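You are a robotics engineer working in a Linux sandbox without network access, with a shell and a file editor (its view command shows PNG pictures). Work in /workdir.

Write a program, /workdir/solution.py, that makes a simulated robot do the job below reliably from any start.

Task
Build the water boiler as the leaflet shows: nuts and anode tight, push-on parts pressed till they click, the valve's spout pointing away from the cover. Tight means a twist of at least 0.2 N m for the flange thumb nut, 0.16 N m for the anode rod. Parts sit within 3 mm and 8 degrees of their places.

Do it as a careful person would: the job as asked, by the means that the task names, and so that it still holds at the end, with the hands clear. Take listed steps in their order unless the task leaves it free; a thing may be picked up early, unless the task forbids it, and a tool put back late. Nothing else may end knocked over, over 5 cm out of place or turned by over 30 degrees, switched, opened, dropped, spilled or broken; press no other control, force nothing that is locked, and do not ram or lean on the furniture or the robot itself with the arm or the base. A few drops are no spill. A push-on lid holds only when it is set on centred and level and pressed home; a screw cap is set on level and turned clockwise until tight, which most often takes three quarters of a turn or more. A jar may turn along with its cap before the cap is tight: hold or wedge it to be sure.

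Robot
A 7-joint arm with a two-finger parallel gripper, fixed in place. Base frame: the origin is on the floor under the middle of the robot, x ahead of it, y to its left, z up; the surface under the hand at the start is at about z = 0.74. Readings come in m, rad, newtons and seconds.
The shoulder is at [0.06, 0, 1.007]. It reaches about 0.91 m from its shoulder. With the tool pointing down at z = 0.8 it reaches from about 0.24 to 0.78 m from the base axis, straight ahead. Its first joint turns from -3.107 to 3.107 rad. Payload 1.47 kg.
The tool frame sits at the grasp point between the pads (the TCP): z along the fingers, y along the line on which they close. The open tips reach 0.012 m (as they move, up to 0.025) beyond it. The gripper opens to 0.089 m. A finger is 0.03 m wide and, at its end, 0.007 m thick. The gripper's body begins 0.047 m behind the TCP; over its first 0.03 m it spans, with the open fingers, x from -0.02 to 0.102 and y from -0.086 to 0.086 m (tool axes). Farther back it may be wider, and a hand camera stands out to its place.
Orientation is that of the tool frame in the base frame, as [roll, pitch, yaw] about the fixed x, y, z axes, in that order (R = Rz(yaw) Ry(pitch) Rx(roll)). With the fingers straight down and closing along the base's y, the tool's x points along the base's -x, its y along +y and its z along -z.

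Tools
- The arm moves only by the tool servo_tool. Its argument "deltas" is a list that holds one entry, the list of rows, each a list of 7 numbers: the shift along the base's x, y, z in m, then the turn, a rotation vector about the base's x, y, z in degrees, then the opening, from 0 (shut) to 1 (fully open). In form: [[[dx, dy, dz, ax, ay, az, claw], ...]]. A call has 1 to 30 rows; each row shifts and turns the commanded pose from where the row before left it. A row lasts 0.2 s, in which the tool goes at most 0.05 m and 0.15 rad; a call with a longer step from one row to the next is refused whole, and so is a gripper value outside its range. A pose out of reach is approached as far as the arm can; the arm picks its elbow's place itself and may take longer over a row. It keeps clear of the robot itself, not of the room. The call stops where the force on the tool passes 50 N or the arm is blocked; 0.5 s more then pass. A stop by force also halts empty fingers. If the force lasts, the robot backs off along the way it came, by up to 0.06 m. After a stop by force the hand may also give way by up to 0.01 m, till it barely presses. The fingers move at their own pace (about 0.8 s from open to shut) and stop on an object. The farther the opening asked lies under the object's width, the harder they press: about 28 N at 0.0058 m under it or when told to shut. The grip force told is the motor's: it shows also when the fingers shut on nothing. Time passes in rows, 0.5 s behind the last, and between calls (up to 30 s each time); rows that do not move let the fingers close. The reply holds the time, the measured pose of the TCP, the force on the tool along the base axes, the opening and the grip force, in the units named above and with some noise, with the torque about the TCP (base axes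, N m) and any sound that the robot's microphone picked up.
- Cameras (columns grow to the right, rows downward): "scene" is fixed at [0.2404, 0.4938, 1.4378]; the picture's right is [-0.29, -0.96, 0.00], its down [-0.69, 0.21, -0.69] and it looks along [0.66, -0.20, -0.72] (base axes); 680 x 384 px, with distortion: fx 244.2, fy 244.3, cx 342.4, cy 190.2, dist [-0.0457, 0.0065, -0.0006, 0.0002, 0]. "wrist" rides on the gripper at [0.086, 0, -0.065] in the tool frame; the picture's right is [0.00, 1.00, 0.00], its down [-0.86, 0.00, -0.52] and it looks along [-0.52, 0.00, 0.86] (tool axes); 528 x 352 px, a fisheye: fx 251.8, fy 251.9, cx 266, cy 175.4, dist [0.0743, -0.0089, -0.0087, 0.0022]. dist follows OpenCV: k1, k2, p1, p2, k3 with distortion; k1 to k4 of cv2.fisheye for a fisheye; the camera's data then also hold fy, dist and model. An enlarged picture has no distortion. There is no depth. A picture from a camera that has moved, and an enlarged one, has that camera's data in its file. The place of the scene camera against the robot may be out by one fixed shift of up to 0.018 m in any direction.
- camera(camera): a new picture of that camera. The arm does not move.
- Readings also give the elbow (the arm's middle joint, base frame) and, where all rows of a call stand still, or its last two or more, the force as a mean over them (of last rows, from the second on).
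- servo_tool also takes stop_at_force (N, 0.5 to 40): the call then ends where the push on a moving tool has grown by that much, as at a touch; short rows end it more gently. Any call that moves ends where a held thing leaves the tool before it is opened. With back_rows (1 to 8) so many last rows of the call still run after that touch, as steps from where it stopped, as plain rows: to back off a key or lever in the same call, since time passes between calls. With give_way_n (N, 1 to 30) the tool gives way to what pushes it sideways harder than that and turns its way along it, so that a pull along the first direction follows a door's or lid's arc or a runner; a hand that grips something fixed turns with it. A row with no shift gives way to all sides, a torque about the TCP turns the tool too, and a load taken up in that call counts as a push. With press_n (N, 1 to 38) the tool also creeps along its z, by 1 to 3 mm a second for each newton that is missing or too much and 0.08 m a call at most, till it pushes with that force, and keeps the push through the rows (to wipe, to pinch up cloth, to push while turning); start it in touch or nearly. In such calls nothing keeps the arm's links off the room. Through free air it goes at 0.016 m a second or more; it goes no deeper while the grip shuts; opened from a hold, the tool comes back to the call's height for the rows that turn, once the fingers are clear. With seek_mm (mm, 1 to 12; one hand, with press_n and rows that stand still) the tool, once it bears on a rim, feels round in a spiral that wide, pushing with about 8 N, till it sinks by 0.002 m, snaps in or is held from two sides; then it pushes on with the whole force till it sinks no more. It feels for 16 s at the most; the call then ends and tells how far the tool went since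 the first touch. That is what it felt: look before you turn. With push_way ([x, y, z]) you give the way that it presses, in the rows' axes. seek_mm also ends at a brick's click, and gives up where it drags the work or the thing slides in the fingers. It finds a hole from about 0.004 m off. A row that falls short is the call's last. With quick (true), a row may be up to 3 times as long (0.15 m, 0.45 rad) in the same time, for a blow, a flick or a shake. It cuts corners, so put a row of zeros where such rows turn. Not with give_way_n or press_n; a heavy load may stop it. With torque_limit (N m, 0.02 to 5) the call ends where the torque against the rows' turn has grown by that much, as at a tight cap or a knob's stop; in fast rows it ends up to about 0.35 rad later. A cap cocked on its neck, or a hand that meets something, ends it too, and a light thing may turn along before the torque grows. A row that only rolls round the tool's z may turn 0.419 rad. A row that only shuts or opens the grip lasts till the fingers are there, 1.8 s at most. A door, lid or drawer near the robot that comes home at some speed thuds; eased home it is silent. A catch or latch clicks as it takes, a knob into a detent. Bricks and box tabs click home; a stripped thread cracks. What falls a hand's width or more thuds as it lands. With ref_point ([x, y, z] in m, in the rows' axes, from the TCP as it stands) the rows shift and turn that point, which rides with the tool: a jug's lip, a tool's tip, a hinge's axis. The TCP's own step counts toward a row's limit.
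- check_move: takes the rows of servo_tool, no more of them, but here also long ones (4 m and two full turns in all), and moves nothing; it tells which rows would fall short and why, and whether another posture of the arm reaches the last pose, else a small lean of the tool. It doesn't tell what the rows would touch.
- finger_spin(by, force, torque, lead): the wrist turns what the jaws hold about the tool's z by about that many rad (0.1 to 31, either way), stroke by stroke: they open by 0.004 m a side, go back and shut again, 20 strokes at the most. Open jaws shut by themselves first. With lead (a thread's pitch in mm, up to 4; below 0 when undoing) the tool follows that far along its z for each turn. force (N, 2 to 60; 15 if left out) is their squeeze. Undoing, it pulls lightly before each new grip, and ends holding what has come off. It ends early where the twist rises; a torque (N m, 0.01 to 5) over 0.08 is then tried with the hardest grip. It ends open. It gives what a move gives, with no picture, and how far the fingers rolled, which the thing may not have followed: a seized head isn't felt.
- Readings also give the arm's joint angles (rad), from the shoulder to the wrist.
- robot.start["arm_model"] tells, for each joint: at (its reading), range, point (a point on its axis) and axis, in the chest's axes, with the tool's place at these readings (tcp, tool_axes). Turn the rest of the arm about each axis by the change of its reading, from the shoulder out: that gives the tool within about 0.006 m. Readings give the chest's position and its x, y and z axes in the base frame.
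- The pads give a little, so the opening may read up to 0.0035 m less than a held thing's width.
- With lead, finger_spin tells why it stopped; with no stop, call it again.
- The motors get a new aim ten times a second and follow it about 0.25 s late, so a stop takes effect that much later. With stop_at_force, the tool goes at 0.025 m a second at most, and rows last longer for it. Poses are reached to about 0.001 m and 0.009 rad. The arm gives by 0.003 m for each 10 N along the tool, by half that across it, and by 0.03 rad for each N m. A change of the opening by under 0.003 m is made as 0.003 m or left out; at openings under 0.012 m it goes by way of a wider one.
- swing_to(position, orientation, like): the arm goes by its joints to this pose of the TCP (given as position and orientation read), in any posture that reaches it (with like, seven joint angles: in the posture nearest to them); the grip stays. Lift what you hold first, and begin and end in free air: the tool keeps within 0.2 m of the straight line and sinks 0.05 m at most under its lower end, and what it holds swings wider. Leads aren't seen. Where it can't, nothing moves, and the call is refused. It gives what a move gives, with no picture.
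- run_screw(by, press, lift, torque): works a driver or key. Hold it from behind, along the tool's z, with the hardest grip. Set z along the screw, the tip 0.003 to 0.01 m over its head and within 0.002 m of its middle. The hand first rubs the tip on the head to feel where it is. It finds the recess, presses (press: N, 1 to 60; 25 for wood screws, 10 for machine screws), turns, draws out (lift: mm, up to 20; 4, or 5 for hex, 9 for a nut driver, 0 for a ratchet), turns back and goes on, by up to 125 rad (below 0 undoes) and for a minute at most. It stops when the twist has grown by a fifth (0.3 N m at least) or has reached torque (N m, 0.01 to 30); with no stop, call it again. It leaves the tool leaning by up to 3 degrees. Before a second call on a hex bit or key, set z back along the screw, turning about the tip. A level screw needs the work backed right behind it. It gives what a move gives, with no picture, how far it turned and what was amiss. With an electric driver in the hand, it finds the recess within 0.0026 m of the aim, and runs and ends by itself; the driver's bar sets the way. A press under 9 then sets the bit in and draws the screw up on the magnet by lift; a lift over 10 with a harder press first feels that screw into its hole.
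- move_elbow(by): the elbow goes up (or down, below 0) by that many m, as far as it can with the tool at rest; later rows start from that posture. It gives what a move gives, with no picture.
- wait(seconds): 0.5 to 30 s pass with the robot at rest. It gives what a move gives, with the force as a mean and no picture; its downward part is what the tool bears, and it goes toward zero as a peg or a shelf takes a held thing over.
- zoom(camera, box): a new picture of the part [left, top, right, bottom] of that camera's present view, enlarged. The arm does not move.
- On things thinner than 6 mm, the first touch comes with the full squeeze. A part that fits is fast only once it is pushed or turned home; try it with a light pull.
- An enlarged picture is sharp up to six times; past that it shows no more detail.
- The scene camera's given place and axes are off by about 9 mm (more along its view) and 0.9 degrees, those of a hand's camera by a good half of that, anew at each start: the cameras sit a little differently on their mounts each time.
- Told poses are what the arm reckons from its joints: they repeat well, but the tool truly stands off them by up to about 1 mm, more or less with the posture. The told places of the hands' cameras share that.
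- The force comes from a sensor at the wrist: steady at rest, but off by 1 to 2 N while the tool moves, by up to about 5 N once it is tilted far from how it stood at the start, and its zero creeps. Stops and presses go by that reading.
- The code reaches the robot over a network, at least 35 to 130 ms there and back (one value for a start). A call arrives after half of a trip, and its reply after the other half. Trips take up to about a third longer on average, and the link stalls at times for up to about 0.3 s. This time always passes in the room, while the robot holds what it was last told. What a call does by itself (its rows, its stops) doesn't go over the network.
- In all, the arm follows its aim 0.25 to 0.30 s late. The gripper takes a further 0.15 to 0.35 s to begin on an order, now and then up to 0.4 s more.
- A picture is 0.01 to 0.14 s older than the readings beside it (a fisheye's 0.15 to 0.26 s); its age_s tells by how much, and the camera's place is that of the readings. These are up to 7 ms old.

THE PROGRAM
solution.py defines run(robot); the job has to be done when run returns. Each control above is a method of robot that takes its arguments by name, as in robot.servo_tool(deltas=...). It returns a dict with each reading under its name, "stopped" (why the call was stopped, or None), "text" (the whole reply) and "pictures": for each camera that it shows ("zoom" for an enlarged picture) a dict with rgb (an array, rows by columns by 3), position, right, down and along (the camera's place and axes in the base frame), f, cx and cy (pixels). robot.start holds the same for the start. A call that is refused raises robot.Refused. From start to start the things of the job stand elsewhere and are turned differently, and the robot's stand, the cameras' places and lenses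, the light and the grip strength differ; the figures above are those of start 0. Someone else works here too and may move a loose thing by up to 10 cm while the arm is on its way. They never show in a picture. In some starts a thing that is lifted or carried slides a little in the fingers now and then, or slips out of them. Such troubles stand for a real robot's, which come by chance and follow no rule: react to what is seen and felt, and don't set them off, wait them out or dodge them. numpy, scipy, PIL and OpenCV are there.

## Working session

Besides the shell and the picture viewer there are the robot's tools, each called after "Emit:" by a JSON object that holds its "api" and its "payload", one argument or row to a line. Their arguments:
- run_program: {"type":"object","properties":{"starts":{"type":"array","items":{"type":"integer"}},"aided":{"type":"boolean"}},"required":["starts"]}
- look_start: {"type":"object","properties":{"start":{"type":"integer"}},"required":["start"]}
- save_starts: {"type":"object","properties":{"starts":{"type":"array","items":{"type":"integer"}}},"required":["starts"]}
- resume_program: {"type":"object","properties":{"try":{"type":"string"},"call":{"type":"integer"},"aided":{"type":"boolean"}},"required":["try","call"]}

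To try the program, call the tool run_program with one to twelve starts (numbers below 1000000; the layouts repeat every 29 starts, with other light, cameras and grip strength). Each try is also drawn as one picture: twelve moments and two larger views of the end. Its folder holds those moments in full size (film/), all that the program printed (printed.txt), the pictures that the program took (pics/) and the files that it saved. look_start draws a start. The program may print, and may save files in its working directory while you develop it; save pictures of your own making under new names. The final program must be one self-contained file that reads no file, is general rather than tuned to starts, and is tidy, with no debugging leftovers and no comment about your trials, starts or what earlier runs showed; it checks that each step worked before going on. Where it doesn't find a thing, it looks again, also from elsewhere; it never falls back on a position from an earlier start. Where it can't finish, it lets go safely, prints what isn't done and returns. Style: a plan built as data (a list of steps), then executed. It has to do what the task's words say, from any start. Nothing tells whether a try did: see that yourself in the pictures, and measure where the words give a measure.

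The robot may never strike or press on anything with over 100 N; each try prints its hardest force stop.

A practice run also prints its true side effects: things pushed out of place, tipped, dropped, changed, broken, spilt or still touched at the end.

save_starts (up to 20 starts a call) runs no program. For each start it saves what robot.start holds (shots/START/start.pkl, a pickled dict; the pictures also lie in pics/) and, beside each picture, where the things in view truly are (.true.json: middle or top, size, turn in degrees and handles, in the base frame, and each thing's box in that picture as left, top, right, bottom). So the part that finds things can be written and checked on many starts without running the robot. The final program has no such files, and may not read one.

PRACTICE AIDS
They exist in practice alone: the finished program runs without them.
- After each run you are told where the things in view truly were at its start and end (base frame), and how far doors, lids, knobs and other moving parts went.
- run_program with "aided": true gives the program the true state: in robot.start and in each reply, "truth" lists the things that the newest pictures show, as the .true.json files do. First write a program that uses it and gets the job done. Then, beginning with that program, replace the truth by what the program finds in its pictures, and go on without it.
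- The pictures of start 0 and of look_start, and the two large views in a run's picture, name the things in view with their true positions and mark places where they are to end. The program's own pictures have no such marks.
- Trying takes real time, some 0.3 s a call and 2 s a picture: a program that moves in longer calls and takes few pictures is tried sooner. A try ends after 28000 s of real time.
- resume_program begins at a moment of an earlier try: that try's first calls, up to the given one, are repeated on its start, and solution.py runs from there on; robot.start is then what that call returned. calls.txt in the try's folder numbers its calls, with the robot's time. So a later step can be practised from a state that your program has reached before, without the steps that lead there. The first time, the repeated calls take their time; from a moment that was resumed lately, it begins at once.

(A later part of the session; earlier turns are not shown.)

Emit:
{"api": "run_program", "payload": {
  "starts": [1,2,3,4,5,6,21,22,23,25,26,28],
  "aided": true
}}

```text
start 1: the program ran to its end; ended at 2374 s after 1086 calls; force stops 0; side effects: none; picture: runs/023_start1/film.png
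truly, at the start (base frame, m): boiler tank middle [0.5, 0.242, 0.812], turned -53.0 degrees; flange gasket middle [0.622, -0.001, 0.746], turned 120.0 degrees; heating element middle [0.656, -0.215, 0.794], turned -51.0 degrees; insulating bush middle [0.226, 0.669, 0.746], turned -173.0 degrees; insulating bush middle [0.168, 0.327, 0.746], turned 146.0 degrees; insulating bush middle [0.306, 0.249, 0.746], turned 18.0 degrees; insulating bush middle [0.535, 0.599, 0.746], turned -7.0 degrees; red pipe collar middle [0.145, 0.47, 0.745], turned -46.0 degrees; blue pipe collar middle [0.287, 0.435, 0.745], turned -36.0 degrees; flange thumb nut middle [0.851, -0.024, 0.747], turned 2.0 degrees; flange thumb nut middle [0.691, -0.076, 0.747], turned -155.0 degrees; flange thumb nut middle [0.454, 0.017, 0.747], turned -77.0 degrees; flange thumb nut middle [0.701, 0.209, 0.747], turned 147.0 degrees; rod thermostat middle [0.384, 0.111, 0.759], turned -67.0 degrees; terminal cover middle [0.41, 0.507, 0.779], turned -148.0 degrees; thermostat knob middle [0.228, 0.367, 0.749], turned 154.0 degrees
truly, at the end (base frame, m): boiler tank middle [0.5, 0.242, 0.812], turned -53.0 degrees; red pipe collar middle [0.612, 0.174, 0.845], turned 21.0 degrees; blue pipe collar middle [0.533, 0.114, 0.845], turned -74.0 degrees; terminal cover middle [0.458, 0.298, 0.879], turned -144.0 degrees; thermostat knob middle [0.458, 0.298, 0.929], turned 115.0 degrees; anode cap middle [0.547, 0.212, 0.853], turned 128.0 degrees; pilot lens middle [0.483, 0.164, 0.853], turned -60.0 degrees; safety valve middle [0.537, 0.108, 0.882], turned -53.0 degrees; pipe end cap middle [0.613, 0.174, 0.868], turned -77.0 degrees; rod holder middle [0.699, 0.042, 0.785], turned -51.0 degrees

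start 2: the program ran to its end; ended at 2514 s after 1228 calls; force stops 1, the hardest at 52 N; side effects: none; picture: runs/023_start2/film.png
truly, at the start (base frame, m): boiler tank middle [0.425, 0.368, 0.812], turned -38.0 degrees; flange gasket middle [0.842, 0.047, 0.746], turned -99.0 degrees; heating element middle [0.655, -0.04, 0.794], turned -80.0 degrees; insulating bush middle [0.619, 0.377, 0.746], turned -147.0 degrees; insulating bush middle [0.483, 0.538, 0.746], turned 91.0 degrees; insulating bush middle [0.195, 0.451, 0.746], turned 59.0 degrees; insulating bush middle [0.151, 0.486, 0.746], turned 174.0 degrees; red pipe collar middle [0.137, 0.581, 0.745], turned -170.0 degrees; blue pipe collar middle [0.062, 0.728, 0.745], turned 67.0 degrees; flange thumb nut middle [0.206, 0.37, 0.747], turned -46.0 degrees; flange thumb nut middle [0.394, 0.106, 0.747], turned 147.0 degrees; flange thumb nut middle [0.503, 0.021, 0.747], turned 86.0 degrees; flange thumb nut middle [0.741, 0.101, 0.747], turned -143.0 degrees; rod thermostat middle [0.342, 0.184, 0.759], turned -163.0 degrees; terminal cover middle [0.283, 0.651, 0.779], turned 83.0 degrees; thermostat knob middle [0.017, 0.507, 0.749], turned 138.0 degrees
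truly, at the end (base frame, m): boiler tank middle [0.424, 0.368, 0.812], turned -38.0 degrees; red pipe collar middle [0.551, 0.331, 0.845], turned -137.0 degrees; blue pipe collar middle [0.489, 0.253, 0.845], turned 27.0 degrees; terminal cover middle [0.369, 0.411, 0.879], turned 56.0 degrees; thermostat knob middle [0.369, 0.411, 0.929], turned 98.0 degrees; anode cap middle [0.478, 0.351, 0.853], turned 109.0 degrees; pilot lens middle [0.428, 0.288, 0.853], turned -35.0 degrees; safety valve middle [0.495, 0.248, 0.882], turned -38.0 degrees; pipe end cap middle [0.551, 0.331, 0.868], turned -4.0 degrees; rod holder middle [0.658, 0.195, 0.785], turned -43.0 degrees; element holder middle [0.655, -0.04, 0.777], turned -80.0 degrees

start 3: the program ran to its end; ended at 2625 s after 1208 calls; force stops 0; side effects: none; picture: runs/023_start3/film.png
truly, at the start (base frame, m): boiler tank middle [0.495, -0.085, 0.812], turned -91.0 degrees; flange gasket middle [0.348, -0.249, 0.746], turned -104.0 degrees; heating element middle [0.347, -0.503, 0.794], turned -88.0 degrees; insulating bush middle [0.316, -0.091, 0.746], turned 56.0 degrees; insulating bush middle [0.403, 0.132, 0.746], turned -174.0 degrees; insulating bush middle [0.562, 0.316, 0.746], turned 99.0 degrees; insulating bush middle [0.579, 0.222, 0.746], turned 46.0 degrees; red pipe collar middle [0.356, 0.004, 0.745], turned -27.0 degrees; blue pipe collar middle [0.435, 0.469, 0.745], turned 48.0 degrees; flange thumb nut middle [0.663, -0.192, 0.747], turned -57.0 degrees; flange thumb nut middle [0.366, -0.145, 0.747], turned -92.0 degrees; flange thumb nut middle [0.506, -0.535, 0.747], turned -154.0 degrees; flange thumb nut middle [0.453, -0.575, 0.747], turned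 33.0 degrees; rod thermostat middle [0.381, -0.35, 0.759], turned -180.0 degrees; terminal cover middle [0.682, 0.069, 0.779], turned -92.0 degrees; thermostat knob middle [0.529, 0.137, 0.749], turned 11.0 degrees
truly, at the end (base frame, m): boiler tank middle [0.495, -0.085, 0.812], turned -91.0 degrees; red pipe collar middle [0.544, -0.207, 0.845], turned -148.0 degrees; blue pipe collar middle [0.444, -0.206, 0.845], turned -2.0 degrees; terminal cover middle [0.496, -0.015, 0.879], turned -90.0 degrees; thermostat knob middle [0.496, -0.015, 0.929], turned -48.0 degrees; anode cap middle [0.514, -0.137, 0.853], turned 39.0 degrees; pilot lens middle [0.434, -0.136, 0.853], turned -32.0 degrees; safety valve middle [0.444, -0.214, 0.882], turned -91.0 degrees; pipe end cap middle [0.543, -0.208, 0.868], turned 163.0 degrees; rod holder middle [0.547, -0.376, 0.785], turned -91.0 degrees; element holder middle [0.347, -0.503, 0.777], turned -88.0 degrees

start 4: the program ran to its end; ended at 2749 s after 1277 calls; force stops 0; side effects: none; picture: runs/023_start4/film.png
truly, at the start (base frame, m): boiler tank middle [0.419, 0.453, 0.812], turned -56.0 degrees; flange gasket middle [0.394, 0.14, 0.746], turned 162.0 degrees; heating element middle [0.615, 0.06, 0.794], turned -68.0 degrees; insulating bush middle [0.148, 0.782, 0.746], turned -1.0 degrees; insulating bush middle [0.272, 0.301, 0.746], turned 47.0 degrees; insulating bush middle [0.172, 0.365, 0.746], turned 32.0 degrees; insulating bush middle [0.145, 0.52, 0.746], turned -69.0 degrees; red pipe collar middle [0.046, 0.516, 0.745], turned 67.0 degrees; blue pipe collar middle [0.172, 0.632, 0.745], turned -41.0 degrees; flange thumb nut middle [0.69, 0.262, 0.747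], turned -139.0 degrees; flange thumb nut middle [0.726, 0.126, 0.747], turned 130.0 degrees; flange thumb nut middle [0.487, 0.17, 0.747], turned -15.0 degrees; flange thumb nut middle [0.53, 0.225, 0.747], turned 39.0 degrees; rod thermostat middle [0.659, 0.372, 0.759], turned -165.0 degrees; terminal cover middle [0.253, 0.693, 0.779], turned -44.0 degrees; thermostat knob middle [0.099, 0.464, 0.749], turned -117.0 degrees
truly, at the end (base frame, m): boiler tank middle [0.419, 0.453, 0.812], turned -56.0 degrees; red pipe collar middle [0.529, 0.379, 0.845], turned 27.0 degrees; blue pipe collar middle [0.445, 0.324, 0.845], turned -93.0 degrees; terminal cover middle [0.38, 0.511, 0.879], turned -56.0 degrees; thermostat knob middle [0.38, 0.511, 0.928], turned -158.0 degrees; anode cap middle [0.465, 0.421, 0.853], turned 61.0 degrees; pilot lens middle [0.398, 0.376, 0.853], turned -16.0 degrees; safety valve middle [0.449, 0.317, 0.882], turned -58.0 degrees; pipe end cap middle [0.528, 0.379, 0.868], turned -59.0 degrees; rod holder middle [0.607, 0.231, 0.785], turned -45.0 degrees; element holder middle [0.615, 0.06, 0.777], turned -68.0 degrees

start 5: the program ran to its end; ended at 2793 s after 1313 calls; force stops 1, the hardest at 50 N; side effects: none; picture: runs/023_start5/film.png
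truly, at the start (base frame, m): boiler tank middle [0.477, 0.067, 0.812], turned -86.0 degrees; flange gasket middle [0.318, -0.149, 0.746], turned 163.0 degrees; heating element middle [0.367, -0.358, 0.794], turned -93.0 degrees; insulating bush middle [0.455, 0.408, 0.746], turned -165.0 degrees; insulating bush middle [0.321, 0.176, 0.746], turned -101.0 degrees; insulating bush middle [0.41, 0.441, 0.746], turned -42.0 degrees; insulating bush middle [0.278, 0.39, 0.746], turned -150.0 degrees; blue pipe collar middle [0.296, 0.285, 0.745], turned -158.0 degrees; flange thumb nut middle [0.64, -0.122, 0.747], turned -172.0 degrees; flange thumb nut middle [0.635, -0.05, 0.747], turned -157.0 degrees; flange thumb nut middle [0.327, 0.033, 0.747], turned -58.0 degrees; flange thumb nut middle [0.61, -0.422, 0.747], turned -91.0 degrees; rod thermostat middle [0.469, -0.248, 0.759], turned -89.0 degrees; terminal cover middle [0.589, 0.351, 0.779], turned -116.0 degrees; thermostat knob middle [0.327, 0.125, 0.749], turned 143.0 degrees; anode rod middle [0.609, -0.23, 0.751], turned 19.0 degrees
truly, at the end (base frame, m): boiler tank middle [0.477, 0.067, 0.812], turned -86.0 degrees; red pipe collar middle [0.535, -0.051, 0.845], turned 161.0 degrees; blue pipe collar middle [0.435, -0.058, 0.845], turned 156.0 degrees; terminal cover middle [0.473, 0.137, 0.879], turned -88.0 degrees; thermostat knob middle [0.473, 0.137, 0.928], turned 29.0 degrees; anode cap middle [0.5, 0.016, 0.853], turned 18.0 degrees; pilot lens middle [0.421, 0.011, 0.853], turned -105.0 degrees; safety valve middle [0.436, -0.065, 0.882], turned -87.0 degrees; pipe end cap middle [0.535, -0.052, 0.868], turned -27.0 degrees; rod holder middle [0.531, -0.23, 0.785], turned -88.0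 degrees; element holder middle [0.367, -0.358, 0.777], turned -93.0 degrees

start 6: the program ran to its end; ended at 2391 s after 1086 calls; force stops 0; side effects: none; picture: runs/023_start6/film.png
truly, at the start (base frame, m): boiler tank middle [0.457, 0.309, 0.812], turned -52.0 degrees; flange gasket middle [0.585, -0.032, 0.746], turned -85.0 degrees; heating element middle [0.654, -0.133, 0.794], turned -58.0 degrees; insulating bush middle [0.397, 0.169, 0.746], turned 170.0 degrees; insulating bush middle [0.322, 0.498, 0.746], turned 9.0 degrees; insulating bush middle [0.161, 0.45, 0.746], turned 169.0 degrees; insulating bush middle [0.295, 0.752, 0.746], turned -36.0 degrees; red pipe collar middle [0.153, 0.556, 0.745], turned -114.0 degrees; blue pipe collar middle [0.045, 0.621, 0.745], turned 85.0 degrees; flange thumb nut middle [0.517, 0.055, 0.747], turned -39.0 degrees; flange thumb nut middle [0.773, 0.105, 0.747], turned 127.0 degrees; flange thumb nut middle [0.411, 0.088, 0.747], turned 52.0 degrees; flange thumb nut middle [0.822, -0.011, 0.747], turned -146.0 degrees; rod thermostat middle [0.604, 0.389, 0.759], turned -100.0 degrees; terminal cover middle [0.39, 0.654, 0.779], turned 48.0 degrees; thermostat knob middle [0.21, 0.601, 0.749], turned 25.0 degrees
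truly, at the end (base frame, m): boiler tank middle [0.457, 0.309, 0.812], turned -52.0 degrees; red pipe collar middle [0.572, 0.244, 0.845], turned -61.0 degrees; blue pipe collar middle [0.493, 0.183, 0.845], turned 123.0 degrees; terminal cover middle [0.414, 0.364, 0.879], turned 37.0 degrees; thermostat knob middle [0.414, 0.364, 0.929], turned -11.0 degrees; anode cap middle [0.505, 0.28, 0.853], turned 57.0 degrees; pilot lens middle [0.442, 0.231, 0.853], turned -44.0 degrees; safety valve middle [0.498, 0.176, 0.882], turned -53.0 degrees; pipe end cap middle [0.572, 0.244, 0.868], turned -156.0 degrees; rod holder middle [0.68, 0.115, 0.785], turned -52.0 degrees

start 21: the program ran to its end; ended at 2092 s after 852 calls; force stops 0; side effects: none; picture: runs/023_start21/film.png
truly, at the start (base frame, m): boiler tank middle [0.429, 0.355, 0.812], turned -43.0 degrees; flange gasket middle [0.651, 0.357, 0.746], turned 94.0 degrees; heating element middle [0.631, -0.019, 0.794], turned -49.0 degrees; insulating bush middle [0.015, 0.623, 0.746], turned 28.0 degrees; insulating bush middle [0.251, 0.31, 0.746], turned -159.0 degrees; insulating bush middle [0.046, 0.524, 0.746], turned 123.0 degrees; insulating bush middle [0.057, 0.678, 0.746], turned 13.0 degrees; red pipe collar middle [0.159, 0.536, 0.745], turned 78.0 degrees; blue pipe collar middle [0.112, 0.613, 0.745], turned 12.0 degrees; flange thumb nut middle [0.797, 0.209, 0.747], turned -81.0 degrees; flange thumb nut middle [0.351, 0.235, 0.747], turned 160.0 degrees; flange thumb nut middle [0.482, 0.143, 0.747], turned -43.0 degrees; flange thumb nut middle [0.566, 0.124, 0.747], turned 13.0 degrees; rod thermostat middle [0.568, 0.47, 0.759], turned -127.0 degrees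; terminal cover middle [0.341, 0.622, 0.779], turned -40.0 degrees; thermostat knob middle [0.188, 0.439, 0.749], turned 159.0 degrees
truly, at the end (base frame, m): boiler tank middle [0.429, 0.354, 0.812], turned -43.0 degrees; red pipe collar middle [0.159, 0.536, 0.745], turned 78.0 degrees; blue pipe collar middle [0.112, 0.613, 0.745], turned 12.0 degrees; rod thermostat middle [0.379, 0.402, 0.862], turned 28.0 degrees; terminal cover middle [0.378, 0.402, 0.879], turned -44.0 degrees; thermostat knob middle [0.188, 0.439, 0.749], turned 159.0 degrees; anode cap middle [0.481, 0.334, 0.853], turned 94.0 degrees; pilot lens middle [0.082, 0.541, 0.749], turned -120.0 degrees; safety valve middle [0.085, 0.459, 0.752], turned 48.0 degrees; pipe end cap middle [0.202, 0.692, 0.753], turned -135.0 degrees

start 22: the program ran to its end; ended at 2272 s after 1037 calls; force stops 0; side effects: none; picture: runs/023_start22/film.png
truly, at the start (base frame, m): boiler tank middle [0.516, -0.002, 0.812], turned 26.0 degrees; flange gasket middle [0.38, -0.227, 0.746], turned -84.0 degrees; heating element middle [0.322, -0.478, 0.794], turned -98.0 degrees; insulating bush middle [0.379, 0.299, 0.746], turned 73.0 degrees; insulating bush middle [0.296, -0.018, 0.746], turned -9.0 degrees; insulating bush middle [0.685, 0.22, 0.746], turned -67.0 degrees; insulating bush middle [0.474, 0.399, 0.746], turned -100.0 degrees; red pipe collar middle [0.314, 0.379, 0.745], turned -110.0 degrees; blue pipe collar middle [0.562, 0.45, 0.745], turned 71.0 degrees; flange thumb nut middle [0.264, -0.262, 0.747], turned 35.0 degrees; flange thumb nut middle [0.291, -0.079, 0.747], turned 102.0 degrees; flange thumb nut middle [0.669, -0.21, 0.747], turned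 -88.0 degrees; flange thumb nut middle [0.293, -0.21, 0.747], turned 104.0 degrees; rod thermostat middle [0.41, -0.334, 0.759], turned 128.0 degrees; terminal cover middle [0.575, 0.26, 0.779], turned -97.0 degrees; thermostat knob middle [0.401, 0.395, 0.749], turned 99.0 degrees
truly, at the end (base frame, m): boiler tank middle [0.516, -0.002, 0.812], turned 25.0 degrees; red pipe collar middle [0.605, 0.095, 0.845], turned -79.0 degrees; blue pipe collar middle [0.648, 0.005, 0.845], turned -98.0 degrees; terminal cover middle [0.453, -0.032, 0.879], turned -154.0 degrees; thermostat knob middle [0.454, -0.033, 0.928], turned 34.0 degrees; anode cap middle [0.555, 0.038, 0.853], turned 169.0 degrees; pilot lens middle [0.589, -0.034, 0.853], turned -72.0 degrees; safety valve middle [0.655, 0.009, 0.882], turned 25.0 degrees; pipe end cap middle [0.605, 0.096, 0.868], turned 74.0 degrees; water boiler leaflet middle [0.826, 0.043, 0.873], turned -96.0 degrees; rod holder middle [0.509, -0.305, 0.785], turned -94.0 degrees

start 23: the program ran to its end; ended at 2796 s after 1293 calls; force stops 0; side effects: none; picture: runs/023_start23/film.png
truly, at the start (base frame, m): boiler tank middle [0.632, 0.066, 0.812], turned -173.0 degrees; flange gasket middle [0.754, -0.256, 0.746], turned 55.0 degrees; heating element middle [0.5, -0.252, 0.794], turned -66.0 degrees; insulating bush middle [0.38, 0.299, 0.746], turned -123.0 degrees; insulating bush middle [0.401, 0.516, 0.746], turned 155.0 degrees; insulating bush middle [0.758, 0.451, 0.746], turned 51.0 degrees; insulating bush middle [0.404, 0.155, 0.746], turned 51.0 degrees; red pipe collar middle [0.49, 0.574, 0.745], turned -8.0 degrees; blue pipe collar middle [0.624, 0.555, 0.745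], turned -105.0 degrees; flange thumb nut middle [0.43, -0.09, 0.747], turned -142.0 degrees; flange thumb nut middle [0.395, 0.006, 0.747], turned -102.0 degrees; flange thumb nut middle [0.49, -0.403, 0.747], turned -142.0 degrees; flange thumb nut middle [0.525, -0.102, 0.747], turned -20.0 degrees; rod thermostat middle [0.703, -0.123, 0.759], turned 77.0 degrees; terminal cover middle [0.655, 0.29, 0.779], turned -50.0 degrees; thermostat knob middle [0.487, 0.314, 0.749], turned -19.0 degrees
truly, at the end (base frame, m): boiler tank middle [0.632, 0.066, 0.812], turned -173.0 degrees; red pipe collar middle [0.517, 0.002, 0.845], turned 174.0 degrees; blue pipe collar middle [0.506, 0.101, 0.845], turned -127.0 degrees; terminal cover middle [0.702, 0.074, 0.879], turned -82.0 degrees; thermostat knob middle [0.703, 0.073, 0.929], turned -57.0 degrees; anode cap middle [0.583, 0.04, 0.853], turned 65.0 degrees; pilot lens middle [0.574, 0.119, 0.854], turned 85.0 degrees; safety valve middle [0.499, 0.1, 0.883], turned -174.0 degrees; pipe end cap middle [0.517, 0.002, 0.868], turned 12.0 degrees

start 25: the program ran to its end; ended at 3275 s after 1495 calls; force stops 1, the hardest at 50 N; side effects: none; picture: runs/023_start25/film.png
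truly, at the start (base frame, m): boiler tank middle [0.438, 0.416, 0.812], turned -129.0 degrees; flange gasket middle [0.406, 0.161, 0.746], turned -23.0 degrees; heating element middle [0.602, 0.096, 0.794], turned -42.0 degrees; insulating bush middle [0.594, 0.344, 0.746], turned 125.0 degrees; insulating bush middle [0.363, 0.54, 0.746], turned 119.0 degrees; insulating bush middle [0.068, 0.425, 0.746], turned -90.0 degrees; insulating bush middle [0.301, 0.777, 0.746], turned 107.0 degrees; red pipe collar middle [0.225, 0.638, 0.745], turned 144.0 degrees; blue pipe collar middle [-0.004, 0.489, 0.745], turned 11.0 degrees; flange thumb nut middle [0.321, 0.233, 0.747], turned 126.0 degrees; flange thumb nut middle [0.565, 0.311, 0.747], turned 33.0 degrees; flange thumb nut middle [0.711, 0.08, 0.747], turned -64.0 degrees; flange thumb nut middle [0.452, 0.216, 0.747], turned -22.0 degrees; rod thermostat middle [0.829, 0.181, 0.759], turned 63.0 degrees; terminal cover middle [0.211, 0.491, 0.779], turned 61.0 degrees; thermostat knob middle [0.051, 0.65, 0.749], turned 129.0 degrees
truly, at the end (base frame, m): boiler tank middle [0.438, 0.416, 0.812], turned -129.0 degrees; red pipe collar middle [0.399, 0.29, 0.845], turned 98.0 degrees; blue pipe collar middle [0.322, 0.353, 0.845], turned -97.0 degrees; terminal cover middle [0.482, 0.47, 0.879], turned 50.0 degrees; thermostat knob middle [0.482, 0.47, 0.929], turned 75.0 degrees; anode cap middle [0.42, 0.363, 0.853], turned 72.0 degrees; pilot lens middle [0.358, 0.414, 0.853], turned 169.0 degrees; safety valve middle [0.317, 0.348, 0.882], turned -130.0 degrees; pipe end cap middle [0.399, 0.29, 0.868], turned 23.0 degrees

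start 26: the program ran to its end; ended at 2302 s after 1016 calls; force stops 1, the hardest at 50 N; side effects: none; picture: runs/023_start26/film.png
truly, at the start (base frame, m): boiler tank middle [0.401, 0.295, 0.812], turned -48.0 degrees; flange gasket middle [0.363, 0.115, 0.746], turned -134.0 degrees; heating element middle [0.699, -0.062, 0.794], turned -43.0 degrees; insulating bush middle [0.114, 0.484, 0.746], turned 148.0 degrees; insulating bush middle [0.243, 0.422, 0.746], turned -136.0 degrees; insulating bush middle [0.095, 0.602, 0.746], turned -11.0 degrees; insulating bush middle [-0.036, 0.524, 0.746], turned 32.0 degrees; red pipe collar middle [0.284, 0.176, 0.745], turned 150.0 degrees; blue pipe collar middle [0.148, 0.738, 0.745], turned 15.0 degrees; flange thumb nut middle [0.601, 0.068, 0.747], turned -28.0 degrees; flange thumb nut middle [0.795, 0.145, 0.747], turned -70.0 degrees; flange thumb nut middle [0.575, 0.347, 0.747], turned 57.0 degrees; flange thumb nut middle [0.616, 0.233, 0.747], turned -146.0 degrees; rod thermostat middle [0.487, 0.426, 0.759], turned -75.0 degrees; terminal cover middle [0.317, 0.563, 0.779], turned -53.0 degrees; thermostat knob middle [0.223, 0.683, 0.749], turned -101.0 degrees
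truly, at the end (base frame, m): boiler tank middle [0.401, 0.295, 0.812], turned -48.0 degrees; red pipe collar middle [0.52, 0.238, 0.845], turned -78.0 degrees; blue pipe collar middle [0.446, 0.171, 0.845], turned -34.0 degrees; terminal cover middle [0.354, 0.347, 0.879], turned -46.0 degrees; thermostat knob middle [0.354, 0.347, 0.929], turned -134.0 degrees; anode cap middle [0.451, 0.27, 0.853], turned -7.0 degrees; pilot lens middle [0.391, 0.216, 0.853], turned -41.0 degrees; safety valve middle [0.451, 0.165, 0.882], turned -48.0 degrees; pipe end cap middle [0.52, 0.238, 0.868], turned -151.0 degrees; rod holder middle [0.636, 0.117, 0.785], turned -48.0 degrees

start 28: the program ran to its end; ended at 2399 s after 1100 calls; force stops 1, the hardest at 50 N; side effects: none; picture: runs/023_start28/film.png
truly, at the start (base frame, m): boiler tank middle [0.364, 0.358, 0.812], turned -43.0 degrees; flange gasket middle [0.47, 0.117, 0.746], turned -159.0 degrees; heating element middle [0.642, 0.018, 0.794], turned -58.0 degrees; insulating bush middle [0.224, 0.206, 0.746], turned 167.0 degrees; insulating bush middle [0.425, 0.551, 0.746], turned 88.0 degrees; insulating bush middle [0.287, 0.265, 0.746], turned -139.0 degrees; insulating bush middle [0.356, 0.555, 0.746], turned -160.0 degrees; red pipe collar middle [0.242, 0.286, 0.745], turned 46.0 degrees; blue pipe collar middle [0.064, 0.735, 0.745], turned 138.0 degrees; flange thumb nut middle [0.46, 0.472, 0.747], turned -114.0 degrees; flange thumb nut middle [0.558, 0.379, 0.747], turned -21.0 degrees; flange thumb nut middle [0.818, 0.173, 0.747], turned 76.0 degrees; rod thermostat middle [0.319, 0.152, 0.759], turned -109.0 degrees; terminal cover middle [0.2, 0.582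, 0.779], turned -141.0 degrees; thermostat knob middle [-0.026, 0.494, 0.749], turned 76.0 degrees; anode rod middle [0.627, 0.316, 0.751], turned -45.0 degrees
truly, at the end (base frame, m): boiler tank middle [0.364, 0.358, 0.812], turned -43.0 degrees; red pipe collar middle [0.488, 0.312, 0.845], turned -132.0 degrees; blue pipe collar middle [0.42, 0.239, 0.845], turned 95.0 degrees; terminal cover middle [0.313, 0.406, 0.879], turned -132.0 degrees; thermostat knob middle [0.313, 0.406, 0.929], turned 35.0 degrees; anode cap middle [0.416, 0.337, 0.853], turned -169.0 degrees; pilot lens middle [0.362, 0.279, 0.853], turned -50.0 degrees; safety valve middle [0.425, 0.233, 0.882], turned -44.0 degrees; pipe end cap middle [0.488, 0.312, 0.868], turned -55.0 degrees; rod holder middle [0.615, 0.201, 0.785], turned -43.0 degrees; element holder middle [0.642, 0.018, 0.777], turned -58.0 degrees
```

```bash
cd /workdir; df -h . | tail -1; rm -rf keep/017_* keep/018_*; cp -al runs/023_* keep/; cp -r src src_023; ./tr.sh 023 16
```

```text
/dev/vda        252G  6.2G   76G   8% /
1: The boiler is built.
  TROUBLE[470] the fingers did not close on the anode as they should [put_on, fetch, restage, take]
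2: The boiler is built.
    [476]  {} f [0.1, -0.2, 0.0] w 0.0206 0.1 | stopped in row 2: the held thing left the tool
  TROUBLE[476] the anode is not in the fingers [put_on, insert, travel, glide, check_hold]
  TROUBLE[518] the arm did not get where it was going (None) [attempt, put_on, insert, travel, glide]
  TROUBLE[521] the arm did not get where it was going (stopped in row 17: the force on the tool passed its limit at 52 N (the readings are from after the stop)
  TROUBLE[1098] the fingers met something on the way to the valve [put_on, fetch, restage, take]
3: The boiler is built.
  TROUBLE[900] the blue collar is caught on its way [attempt, put_on]
4: The boiler is built.
  TROUBLE[1056] the blue collar is caught on its way [attempt, put_on]
5: The boiler is built.
  TROUBLE[959] the blue collar is caught on its way [attempt, put_on]
6: The boiler is built.
    [123]  {} f [0.2, -0.3, 0.5] w 0.0429 0.0 | stopped in row 30: the held thing left the tool
  TROUBLE[123] the gasket is not in the fingers [put_on, insert, travel, glide, check_hold]
    [166]  {} f [0.0, -0.2, 0.1] w 0.0429 0.0 | stopped in row 2: the held thing left the tool
  TROUBLE[166] the gasket is not in the fingers [put_on, insert, travel, glide, check_hold]
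21: Not done: lamp, knob, blue collar, red collar, pip
    [174]  {} f [0.4, -0.1, -0.5] w 0.0101 0.0 | heard: thud / stopped in row 5: the held thing left the tool
  TROUBLE[174] the bush is not in the fingers [put_on, insert, travel, glide, check_hold]
  TROUBLE[272] the fingers did not close on the bush as they should [attempt, put_on, fetch, take]
    [636]  {} f [0.3, 0.7, -0.6] w 0.0283 0.0 | stopped in row 5: the held thing left the tool
  TROUBLE[636] the thermostat is not in the fingers [put_on, insert, travel, glide, check_hold]
    [793]  {} f [-0.3, 1.7, 0.5] w 0.0256 16.8 | stops so far: 1 / stopped in row 1: the arm was blocked (hand on something outside)
  TROUBLE[793] the arm did not get where it was going (stopped in row 1: the arm was blocked (hand on something outside)
  lamp: the arm did not get where it was going (stopped in row 1: the arm was blocked (hand on something outside)
    [797]  {} f [0.1, 0.9, -0.9] w 0.0189 0.1 | heard: thud / stops so far: 1 / stopped in row 5: the held thing left the tool
  TROUBLE[797] the lamp is not in the fingers [put_aside, set_down, travel, glide, check_hold]
    [842]  {} f [0.4, 1.7, -1.5] w 0.0416 0.1 | stops so far: 2 / stopped in row 1: the arm was blocked (arm near the robots body)
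  TROUBLE[842] the arm did not get where it was going (stopped in row 1: the arm was blocked (arm near the robots body)
  lamp: the arm did not get where it was going (stopped in row 1: the arm was blocked (arm near the robots body)
    [843]  {stop_at_force: 15} f [0.0, 1.5, -0.8] w 0.0888 0.1 | stops so far: 3 / stopped in row 2: the arm was blocked (arm near the robots body)
    [844]  {} f [0.0, 1.4, -1.0] w 0.0888 0.1 | stops so far: 4 / stopped in row 1: the arm was blocked (arm near the robots body)
  TROUBLE[844] the arm did not get where it was going (stopped in row 1: the arm was blocked (arm near the robots body)
22: The boiler is built.
    [281] swing_to REFUSED it found no way there; nothing moved
  TROUBLE[281] swing_to was refused (it found no way there; nothing moved) [<genexpr>, <genexpr>, view_from_above, swing, call]
    [618]  {} f [-0.2, 0.6, 1.4] w 0.0148 0.0 | stopped in row 3: the held thing left the tool
  TROUBLE[846] the red collar is caught on its way [attempt, put_on]
23: The boiler is built.
25: The boiler is built.
    [324]  {} f [0.2, -0.4, 0.4] w 0.0159 0.1 | stopped in row 2: the held thing left the tool
  TROUBLE[324] the nut is not in the fingers [put_on, insert, travel, glide, check_hold]
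  TROUBLE[995] the blue collar is caught on its way [attempt, put_on]
  TROUBLE[1095] the red collar is caught on its way [attempt, put_on]
    [1165]  {} f [1.2, 0.1, -0.5] w 0.0227 0.1 | stopped in row 11: the held thing left the tool
  TROUBLE[1165] the pipe cap is not in the fingers [put_on, insert, travel, glide, check_hold]
  TROUBLE[1251] the pipe cap did not go into its place [attempt, put_on, insert]
26: The boiler is built.
28: The boiler is built.
    [559]  {} f [-1.0, -0.2, -0.4] w 0.0288 0.2 | stopped in row 21: the held thing left the tool
  TROUBLE[559] the thermostat is not in the fingers [restage, set_down, travel, glide, check_hold]
```

```bash
cd /workdir && ./lg.sh 023 21 '=== lamp' | grep -v "^ fit" | head -24 | cut -c1-200; cat > trc.py <<'E'
exec(open('dev.py').read())
run,s,a,b=sys.argv[1:5]
D=pickle.load(open(f'keep/{run}_start{s}/rec.pkl','rb'))
for n,t,p,q,f,w,ff in D['trace']:
    if int(a)<=n<=int(b): print(n,round(t),p[:3,3].round(3),p[:3,2].round(2),q.round(2),f,w,ff)
E
python3 trc.py 023 21 786 798; python3 trc.py 023 21 836 843
```

```text
=== lamp [771] t 1950.7 cpu 119
 take[777] lamp at [0.731 0.046 0.749] tilt 85 lean 10 11 roll -0.08 cost 3.2 w 26.4 42.4 grip [ 2.1 12.3 24.8] 
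 held w 0.0265 22.1 f [ 0.1 1.2 -0.7] q [ 0.34 0.95 -0.33 1.21 0.09 1.02 2. ]
 -> held d [ 0.3 -0. 1.9] [34.1 -5.2 4.4]
 [793] sv {} f [-0.3, 1.7, 0.5] w 0.0256 16.8 | stops so far: 1 / stopped in row 1: the arm was blocked (hand on something outside)
 foot [325.2 -7.8 37. ]
TROUBLE[793] the arm did not get where it was going (stopped in row 1: the arm was blocked (hand on something outside)
lamp: the arm did not get where it was going (stopped in row 1: the arm was blocked (hand on something outside)
 [794] sv {'stop_at_force': 15} f [0.0, 1.2, -1.3] w 0.0256 17.2 | stops so far: 1 
 [795] sv {} f [0.1, 0.9, -1.6] w 0.0256 17.1 | stops so far: 1 
 [796] sv {} f [0.0, 1.2, -0.7] w 0.0252 15.9 | stops so far: 1 
 [797] sv {} f [0.1, 0.9, -0.9] w 0.0189 0.1 | heard: thud / stops so far: 1 / stopped in row 5: the held thing left the tool
 foot [-241. 23.4 98.1]
TROUBLE[797] the lamp is not in the fingers ['put_aside', 'set_down', 'travel', 'glide', 'check_hold']
While getting clear: the lamp is not in the fingers.
 [798] sv {'stop_at_force': 15} f [0.1, 1.1, -1.4] w 0.0189 0.1 | stops so far: 1 
 [799] sv {} f [-0.3, 1.1, -1.0] w 0.0888 0.0 | stops so far: 1 
 [800] sv {} f [0.0, 0.7, -0.9] w 0.0888 0.0 | stops so far: 1 
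 [801] swing_to {} f [0.1, 1.1, -1.2] w 0.0888 0.1 | stops so far: 1 
 [802] sv {} f [0.1, 0.8, -1.0] w 0.0888 0.0 | stops so far: 1 
 [804] sv {} f [0.1, 1.3, -1.2] w 0.0888 0.0 | stops so far: 1 
 [805] sv {} f [0.0, 1.3, -0.9] w 0.0888 0.0 | stops so far: 1 
 [806] sv {} f [0.0, 1.1, -1.0] w 0.0888 0.1 | stops so far: 1 
 [808] sv {} f [-0.2, 1.3, -0.8] w 0.0888 0.1 | stops so far: 1 
786 1978 [0.73  0.051 0.782] [ 0.02 -0.19 -0.98] [ 0.34  0.95 -0.33  1.21  0.09  1.02  2.  ] [ 0.1  1.2 -0.7] 0.0265 22.1
787 1980 [0.73  0.05  0.818] [ 0.02 -0.19 -0.98] [ 0.34  0.9  -0.34  1.19  0.08  1.09  2.  ] [ 0.2  1.1 -1.4] 0.0265 22.3
788 1986 [0.64  0.115 0.818] [ 0.03  0.18 -0.98] [-0.27  0.6   0.48  1.77 -0.12  0.78 -1.19] [ 0.2  1.2 -1.2] 0.0265 22.0
789 1987 [0.64  0.116 0.798] [ 0.03  0.18 -0.98] [-0.26  0.63  0.47  1.78 -0.13  0.74 -1.18] [ 0.3  1.3 -1.1] 0.0265 21.5
790 1988 [0.64  0.116 0.798] [ 0.03  0.18 -0.98] [-0.26  0.63  0.47  1.78 -0.13  0.74 -1.18] [ 0.   1.1 -0.9] 0.0265 22.6
792 1992 [0.649 0.131 0.799] [-0.02 -0.32 -0.95] [ 0.18  0.75  0.2   1.46 -0.48  1.13 -0.74] [-2.2 -2.4 22.3] 0.0256 16.9
793 1993 [0.651 0.134 0.799] [-0.02 -0.31 -0.95] [ 0.17  0.75  0.2   1.46 -0.48  1.12 -0.74] [-0.3  1.7  0.5] 0.0256 16.8
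794 1996 [0.651 0.131 0.838] [-0.02 -0.32 -0.95] [ 0.17  0.7   0.21  1.44 -0.47  1.19 -0.77] [ 0.   1.2 -1.3] 0.0256 17.2
795 1997 [0.65  0.131 0.868] [-0.02 -0.32 -0.95] [ 0.17  0.66  0.22  1.41 -0.45  1.25 -0.79] [ 0.1  0.9 -1.6] 0.0256 17.1
796 2004 [0.299 0.528 0.913] [-0.07 -0.38 -0.92] [ 1.    0.86  0.37  0.95 -0.31  1.77 -0.02] [ 0.   1.2 -0.7] 0.0252 15.9
797 2006 [0.257 0.543 0.86 ] [-0.06 -0.4  -0.92] [ 1.05  0.9   0.37  1.04 -0.31  1.67  0.06] [ 0.1  0.9 -0.9] 0.0189 0.1
798 2008 [0.258 0.543 0.9  ] [-0.06 -0.4  -0.92] [ 1.06  0.87  0.37  0.96 -0.31  1.76  0.05] [ 0.1  1.1 -1.4] 0.0189 0.1
836 2076 [0.061 0.552 0.796] [ 0.75 -0.43 -0.5 ] [ 1.89  1.18 -0.05  0.9  -0.64  1.87  2.45] [-0.1  1.6 -1.5] 0.0111 22.1
838 2079 [0.061 0.552 0.779] [ 0.77 -0.43 -0.48] [ 1.9   1.25 -0.06  0.84 -0.65  1.88  2.44] [ 0.1  1.7 -1.5] 0.0111 22.0
839 2080 [0.061 0.551 0.771] [ 0.77 -0.43 -0.48] [ 1.9   1.26 -0.06  0.83 -0.64  1.87  2.45] [ 0.1  1.  -0.2] 0.0111 22.0
840 2082 [0.061 0.551 0.771] [ 0.77 -0.43 -0.48] [ 1.9   1.26 -0.06  0.84 -0.64  1.87  2.45] [ 0.   1.6 -1.1] 0.0199 0.1
841 2083 [0.061 0.552 0.811] [ 0.77 -0.43 -0.48] [ 1.9   1.18 -0.06  0.88 -0.65  1.9   2.42] [ 0.   1.3 -0.9] 0.0199 0.1
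842 2084 [0.061 0.552 0.81 ] [ 0.77 -0.43 -0.48] [ 1.9   1.18 -0.06  0.88 -0.65  1.9   2.42] [ 0.4  1.7 -1.5] 0.0416 0.1
843 2085 [0.061 0.552 0.812] [ 0.77 -0.43 -0.48] [ 1.9   1.18 -0.07  0.88 -0.65  1.9   2.42] [ 0.   1.5 -0.8] 0.0888 0.1
```

```bash
cd /workdir && ./lg.sh 023 2 '=== anode \[' '=== thermo' | grep -v "look_at_tank\|nudge" | head -40 | cut -c1-220;  python3 trc.py 023 2 510 523
```

```text
=== anode [461] t 1252.0 cpu 77
 take[466] anode at [0.596 0.105 0.749] tilt 82 lean 40 -42 roll -0.17 cost 4.2 w 29.2 45.2 grip [47. 0. 83.] 
 fit[470] take anode d [-0.8 -0.4 0.8] [ 0.1 2.7 -0.9] 0.61
 held w 0.0287 20.8 f [ 0.1 -0.1 -0.6] q [ 0.55 0.44 -0.33 2.61 -0.05 -0.6 0.48]
 [476] sv {} f [0.1, -0.2, 0.0] w 0.0206 0.1 | stopped in row 2: the held thing left the tool
 foot [332.4 -73.3 56.3]
TROUBLE[476] the anode is not in the fingers ['put_on', 'insert', 'travel', 'glide', 'check_hold']
anode: the anode is not in the fingers.
 STUDY[504] anode views 5 trust 0.85 at [0.593 0.108 0.751] tilt 84 truth d[-0. 0. 1.] tilt 85 yaw 58.0 z [-9, 32]
 take[504] anode at [0.593 0.108 0.751] tilt 84 lean 40 -44 roll -0.17 cost 4.2 w 29.2 45.2 grip [49.5 0. 79.7] truth d[-0. 0. 1.] tilt 85 yaw 58.0 z [-9, 32]
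 fit[508] take anode d [-0.5 0.2 0.1] [0. 1.2 0.2] 0.7
 held w 0.0287 20.5 f [ 0.1 0.2 -0.8] q [ 0.49 0.42 -0.27 2.62 -0.05 -0.6 0.44]
 [515] sv {} f [0.5, -0.5, -1.0] w 0.0287 20.5 | out of reach, approached as far as the arm can: row 22 (row 22: the arm is stretched; short by 0.006 m and 0.035 rad) 
 [516] sv {} f [0.5, -0.9, -0.8] w 0.0287 20.2 | out of reach, approached as far as the arm can: row 1 (row 1: the arm is stretched; short by 0.006 m and 0.017 rad) 
 [517] sv {} f [0.4, -0.6, -1.2] w 0.0287 20.8 | out of reach, approached as far as the arm can: row 1 (row 1: the arm is stretched; short by 0.004 m and 0.017 rad) 
 [518] sv {} f [0.4, -0.5, -1.1] w 0.0287 20.4 | out of reach, approached as far as the arm can: row 1 (row 1: the arm is stretched; short by 0.004 m and 0.017 rad) 
TROUBLE[518] the arm did not get where it was going (None) ['attempt', 'put_on', 'insert', 'travel', 'glide']
anode: the arm did not get where it was going (None).
 [519] sv {'stop_at_force': 15} f [0.3, -1.1, -1.3] w 0.0287 20.2 | out of reach, approached as far as the arm can: row 1 (row 1: the arm is stretched; short by 0.008 m and 0.0 rad) 
 [520] sv {} f [0.2, -0.6, -0.1] w 0.0287 20.3 | out of reach, approached as far as the arm can: row 3 (row 3: the arm is stretched; short by 0.009 m and 0.052 rad) 
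 [521] sv {} f [-0.9, -1.8, 1.4] w 0.0283 16.9 | stops so far: 1, the hardest at 52 N / stopped in row 17: the force on the tool passed its limit at 52 N (the readings are from after the stop)
 foot [10.2 5.1 87.5]
TROUBLE[521] the arm did not get where it was going (stopped in row 17: the force on the tool passed its limit at 52 N (the readings are from after the stop)
While getting clear: the arm did not get where it was going (stopped in row 17: the force on the tool passed its limit at 52 N (the readings are from after the stop)
 [522] sv {'stop_at_force': 15} f [0.3, -0.2, -1.3] w 0.0283 16.6 | stops so far: 1, the hardest at 52 N 
 [523] sv {} f [0.2, -0.4, -1.3] w 0.0283 16.5 | stops so far: 1, the hardest at 52 N 
 [524] sv {} f [0.0, -0.4, -0.6] w 0.0283 16.1 | stops so far: 1, the hardest at 52 N 
 [525] sv {} f [0.3, -0.1, -0.8] w 0.0283 16.4 | stops so far: 1, the hardest at 52 N 
 [526] sv {} f [-0.3, 0.0, -0.6] w 0.0283 16.2 | stops so far: 1, the hardest at 52 N 
 [527] sv {} f [-0.3, 0.3, -1.0] w 0.0283 16.4 | stops so far: 1, the hardest at 52 N 
 fit[528] fit_held anode d [-4. 1.9 3.1] [-2.1 -3.5 -1.1] 0.59
 -> held d [-5.3 1. 11.1] [ -6.9 -11.4 -2.9]
 [529] sv {} f [0.4, 0.1, -1.0] w 0.0283 16.1 | stops so far: 1, the hardest at 52 N 
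 [530] sv {'stop_at_force': 4} f [-0.1, -0.1, -0.2] w 0.0283 16.1 | stops so far: 1, the hardest at 52 N 
 release[530] foot [-223.2 -113.8 9.2] tilt 84.7 f [-0.1 -0.1 -0.2] truth d[ 1. -0. 2.] tilt 80 yaw -19.0 z [-8, 37]
 [531] sv {} f [0.0, -0.1, 0.1] w 0.0385 0.1 | stops so far: 1, the hardest at 52 N 
 [532] sv {} f [-0.1, 0.1, 0.1] w 0.0385 0.2 | stops so far: 1, the hardest at 52 N 
 [533] sv {} f [0.0, 0.1, 0.3] w 0.0889 0.0 | stops so far: 1, the hardest at 52 N 
 [534] sv {} f [0.1, -0.6, -0.1] w 0.0889 0.0 | stops so far: 1, the hardest at 52 N 
 [536] sv {} f [0.5, -0.6, 0.2] w 0.0889 0.0 | stops so far: 1, the hardest at 52 N 
510 1323 [0.548 0.105 0.775] [ 0.65  0.1  -0.76] [ 0.48  0.47 -0.26  2.61 -0.05 -0.63  0.45] [0.  0.  0.2] 0.0455 0.0
511 1324 [0.548 0.105 0.776] [ 0.65  0.1  -0.76] [ 0.48  0.47 -0.26  2.61 -0.05 -0.63  0.45] [-0.1  0.   0.2] 0.0287 20.6
512 1325 [0.548 0.105 0.776] [ 0.65  0.1  -0.76] [ 0.48  0.47 -0.26  2.61 -0.05 -0.63  0.45] [0.  0.  0.2] 0.0287 20.3
513 1326 [0.548 0.105 0.786] [ 0.65  0.1  -0.76] [ 0.49  0.42 -0.27  2.62 -0.05 -0.6   0.44] [ 0.1  0.2 -0.8] 0.0287 20.5
514 1327 [0.547 0.106 0.845] [ 0.65  0.1  -0.76] [ 0.56  0.19 -0.32  2.66  0.03 -0.4   0.35] [-0.1  0.3 -0.8] 0.0287 20.3
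515 1332 [0.558 0.341 0.983] [-0.47  0.17 -0.86] [ 0.49  1.09 -0.33  0.36  0.69  2.09  0.81] [ 0.5 -0.5 -1. ] 0.0287 20.5
516 1334 [0.557 0.342 0.983] [-0.48  0.18 -0.86] [ 0.49  1.08 -0.32  0.37  0.69  2.09  0.81] [ 0.5 -0.9 -0.8] 0.0287 20.2
517 1334 [0.556 0.343 0.982] [-0.48  0.17 -0.86] [ 0.49  1.09 -0.33  0.36  0.7   2.09  0.81] [ 0.4 -0.6 -1.2] 0.0287 20.8
518 1336 [0.554 0.343 0.982] [-0.49  0.17 -0.86] [ 0.49  1.08 -0.32  0.37  0.69  2.09  0.82] [ 0.4 -0.5 -1.1] 0.0287 20.4
519 1336 [0.554 0.343 0.984] [-0.49  0.17 -0.86] [ 0.49  1.08 -0.31  0.38  0.68  2.09  0.82] [ 0.3 -1.1 -1.3] 0.0287 20.2
520 1338 [0.544 0.357 0.984] [-0.48  0.14 -0.87] [ 0.53  1.07 -0.28  0.38  0.63  2.08  0.92] [ 0.2 -0.6 -0.1] 0.0287 20.3
521 1343 [0.39  0.357 0.909] [-0.05  0.15 -0.99] [ 1.24  0.08 -0.48  2.15  0.24  0.86  0.7 ] [-0.9 -1.8  1.4] 0.0283 16.9
522 1345 [0.391 0.358 0.948] [-0.05  0.16 -0.99] [ 1.24  0.03 -0.48  2.09  0.19  0.96  0.74] [ 0.3 -0.2 -1.3] 0.0283 16.6
523 1346 [0.391 0.358 0.964] [-0.05  0.16 -0.99] [ 1.24  0.01 -0.47  2.06  0.18  1.    0.76] [ 0.2 -0.4 -1.3] 0.0283 16.5
```

```bash
cd /workdir && cat > ex/t_route.py <<'E'
exec(open('dev.py').read())
D=studies('023','2'); r,sc,th,P=state(D,504,'study'); th.pose,th.trust=r['pose'],r['trust']; B=builder(D,sc)
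T={n:(p,q) for n,t,p,q,f,w,ff in D['trace']}
B.held=th; B.grip=inverse(T[512][0])@th.pose; B.span=.0292; a=B.arm; a.width=.0287; a.opening=.021
a.aim=a.pose=T[519][0]; a.joints=T[519][1]; rel=sc.relief(th)
def glide(*poses,**k):
    for p in poses: print(p[:3,3].round(3),p[:3,2].round(2),round(rel.room(apply(p@B.grip,th.shape.skin),2).min()/MM), a.kinematics.solve(p,0) is not None)
    a.aim=poses[-1]; print()
B.glide=glide; a.raise_elbow=lambda:0; B.look_at_held=lambda:sys.exit()
B.put_aside()
E
python3 ex/t_route.py | head -40; ./lg.sh 023 21 '842' | grep -E "^ \[" | cut -c1-150 | head -8; python3 trc.py 023 21 848 852; cat runs/023_start21/pics/000_scene.json | head -c 300
```

```text
[0.55  0.35  0.984] [-0.48  0.15 -0.86] 19 False
[0.545 0.358 0.983] [-0.48  0.13 -0.87] 48 False
[0.54  0.365 0.983] [-0.48  0.11 -0.87] 48 False
[0.534 0.372 0.982] [-0.47  0.09 -0.88] 47 False
[0.528 0.379 0.98 ] [-0.47  0.07 -0.88] 45 False
[0.522 0.386 0.956] [-0.46  0.04 -0.89] 21 True
[0.515 0.392 0.952] [-0.46  0.02 -0.89] 18 True
[0.508 0.398 0.953] [-0.45 -0.01 -0.89] 20 True
[0.501 0.404 0.953] [-0.44 -0.03 -0.9 ] 21 True
[0.493 0.41  0.953] [-0.43 -0.06 -0.9 ] 21 True
[0.486 0.415 0.952] [-0.42 -0.08 -0.9 ] 21 True
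[0.478 0.42  0.951] [-0.41 -0.11 -0.91] 22 True
[0.47  0.425 0.963] [-0.4  -0.14 -0.91] 35 True
[0.461 0.43  0.969] [-0.38 -0.16 -0.91] 43 False
[0.453 0.434 0.979] [-0.37 -0.19 -0.91] 48 False
[0.444 0.438 0.979] [-0.35 -0.21 -0.91] 38 False
[0.435 0.442 0.979] [-0.33 -0.24 -0.91] 32 False
[0.426 0.446 0.978] [-0.31 -0.26 -0.91] 27 True
[0.417 0.449 0.978] [-0.29 -0.29 -0.91] 23 True
[0.408 0.453 0.976] [-0.27 -0.31 -0.91] 23 True
[0.399 0.456 0.975] [-0.25 -0.33 -0.91] 34 True
[0.389 0.458 0.973] [-0.22 -0.35 -0.91] 45 True
[0.38  0.461 0.969] [-0.2  -0.38 -0.91] 30 True
[0.37  0.463 0.967] [-0.17 -0.39 -0.9 ] 25 True
[0.361 0.466 0.961] [-0.14 -0.41 -0.9 ] 16 True
[0.351 0.468 0.959] [-0.11 -0.43 -0.9 ] 16 True
[0.341 0.469 0.957] [-0.08 -0.44 -0.89] 16 True
[0.331 0.471 0.955] [-0.05 -0.46 -0.89] 16 True
[0.321 0.472 0.955] [-0.02 -0.47 -0.88] 17 True
[0.311 0.474 0.955] [ 0.02 -0.48 -0.88] 23 True
[0.301 0.475 0.955] [ 0.05 -0.48 -0.87] 43 True
[0.291 0.476 0.953] [ 0.08 -0.49 -0.87] 20 True
[0.281 0.477 0.953] [ 0.12 -0.49 -0.86] 18 True
[0.271 0.477 0.952] [ 0.15 -0.49 -0.86] 18 True
[0.261 0.478 0.95 ] [ 0.19 -0.49 -0.85] 18 True
[0.251 0.478 0.949] [ 0.22 -0.49 -0.84] 17 True
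[0.24  0.478 0.947] [ 0.26 -0.49 -0.84] 59 True
[0.23  0.478 0.946] [ 0.29 -0.48 -0.83] 59 True
[0.219 0.478 0.942] [ 0.33 -0.47 -0.82] 57 True
[0.209 0.477 0.935] [ 0.36 -0.45 -0.81] 51 True
 [842] sv {} f [0.4, 1.7, -1.5] w 0.0416 0.1 | stops so far: 2 / stopped in row 1: the arm was blocked (arm near the robot's body)
 [843] sv {'stop_at_force': 15} f [0.0, 1.5, -0.8] w 0.0888 0.1 | stops so far: 3 / stopped in row 2: the arm was blocked (arm near the robot's body)
 [844] sv {} f [0.0, 1.4, -1.0] w 0.0888 0.1 | stops so far: 4 / stopped in row 1: the arm was blocked (arm near the robot's body)
 [845] sv {'stop_at_force': 15} f [0.4, 1.6, -1.4] w 0.0888 0.1 | stops so far: 5 / stopped in row 1: the arm was blocked (arm near the robot's body)
 [846] sv {} f [0.2, 1.6, -1.4] w 0.0888 0.0 | stops so far: 6 / stopped in row 1: the arm was blocked (arm near the robot's body)
 [847] sv {'stop_at_force': 15} f [0.0, 1.7, -1.3] w 0.0888 0.0 | stops so far: 7 / stopped in row 1: the arm was blocked (arm near the robot's body)
 [848] sv {} f [0.1, 1.6, -1.3] w 0.0888 0.0 | stops so far: 8 / stopped in row 1: the arm was blocked (arm near the robot's body)
 [849] sv {'stop_at_force': 15} f [0.3, 1.6, -1.5] w 0.0888 0.2 | stops so far: 9 / stopped in row 1: the arm was blocked (arm near the robot's body)
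848 2089 [0.061 0.552 0.812] [ 0.77 -0.43 -0.48] [ 1.9   1.18 -0.07  0.88 -0.65  1.91  2.42] [ 0.1  1.6 -1.3] 0.0888 0.0
849 2090 [0.061 0.552 0.812] [ 0.77 -0.43 -0.48] [ 1.9   1.18 -0.07  0.88 -0.65  1.91  2.42] [ 0.3  1.6 -1.5] 0.0888 0.2
850 2091 [0.061 0.552 0.812] [ 0.77 -0.43 -0.48] [ 1.9   1.18 -0.07  0.88 -0.65  1.91  2.42] [-0.1  1.4 -1.4] 0.0888 0.0
851 2092 [0.061 0.552 0.812] [ 0.77 -0.43 -0.48] [ 1.9   1.18 -0.07  0.88 -0.65  1.91  2.42] [ 0.2  1.5 -1.1] 0.0888 0.1
852 2092 [0.061 0.552 0.812] [ 0.77 -0.43 -0.48] [ 1.9   1.18 -0.07  0.88 -0.65  1.91  2.42] [ 0.1  1.7 -1.3] 0.0888 0.0
{"position": [0.064, 0.497, 1.4328], "right": [-0.2083, -0.9781, 0.0], "down": [-0.865, 0.1842, -0.4667], "along": [0.4565, -0.0972, -0.8844], "f": 267.0, "cx": 342.4, "cy": 190.2, "fy": 267.1, "dist": [-0.0457, 0.0065, -0.0006, 0.0002, 0], "model": "radial", "age_s": 0.13}
```

```bash
cd /workdir && python3 -c "
import cv2
im=cv2.imread('runs/023_start21/film.png'); cv2.imwrite('v/a.png',im[600:])"
```

```text
(no output)
```

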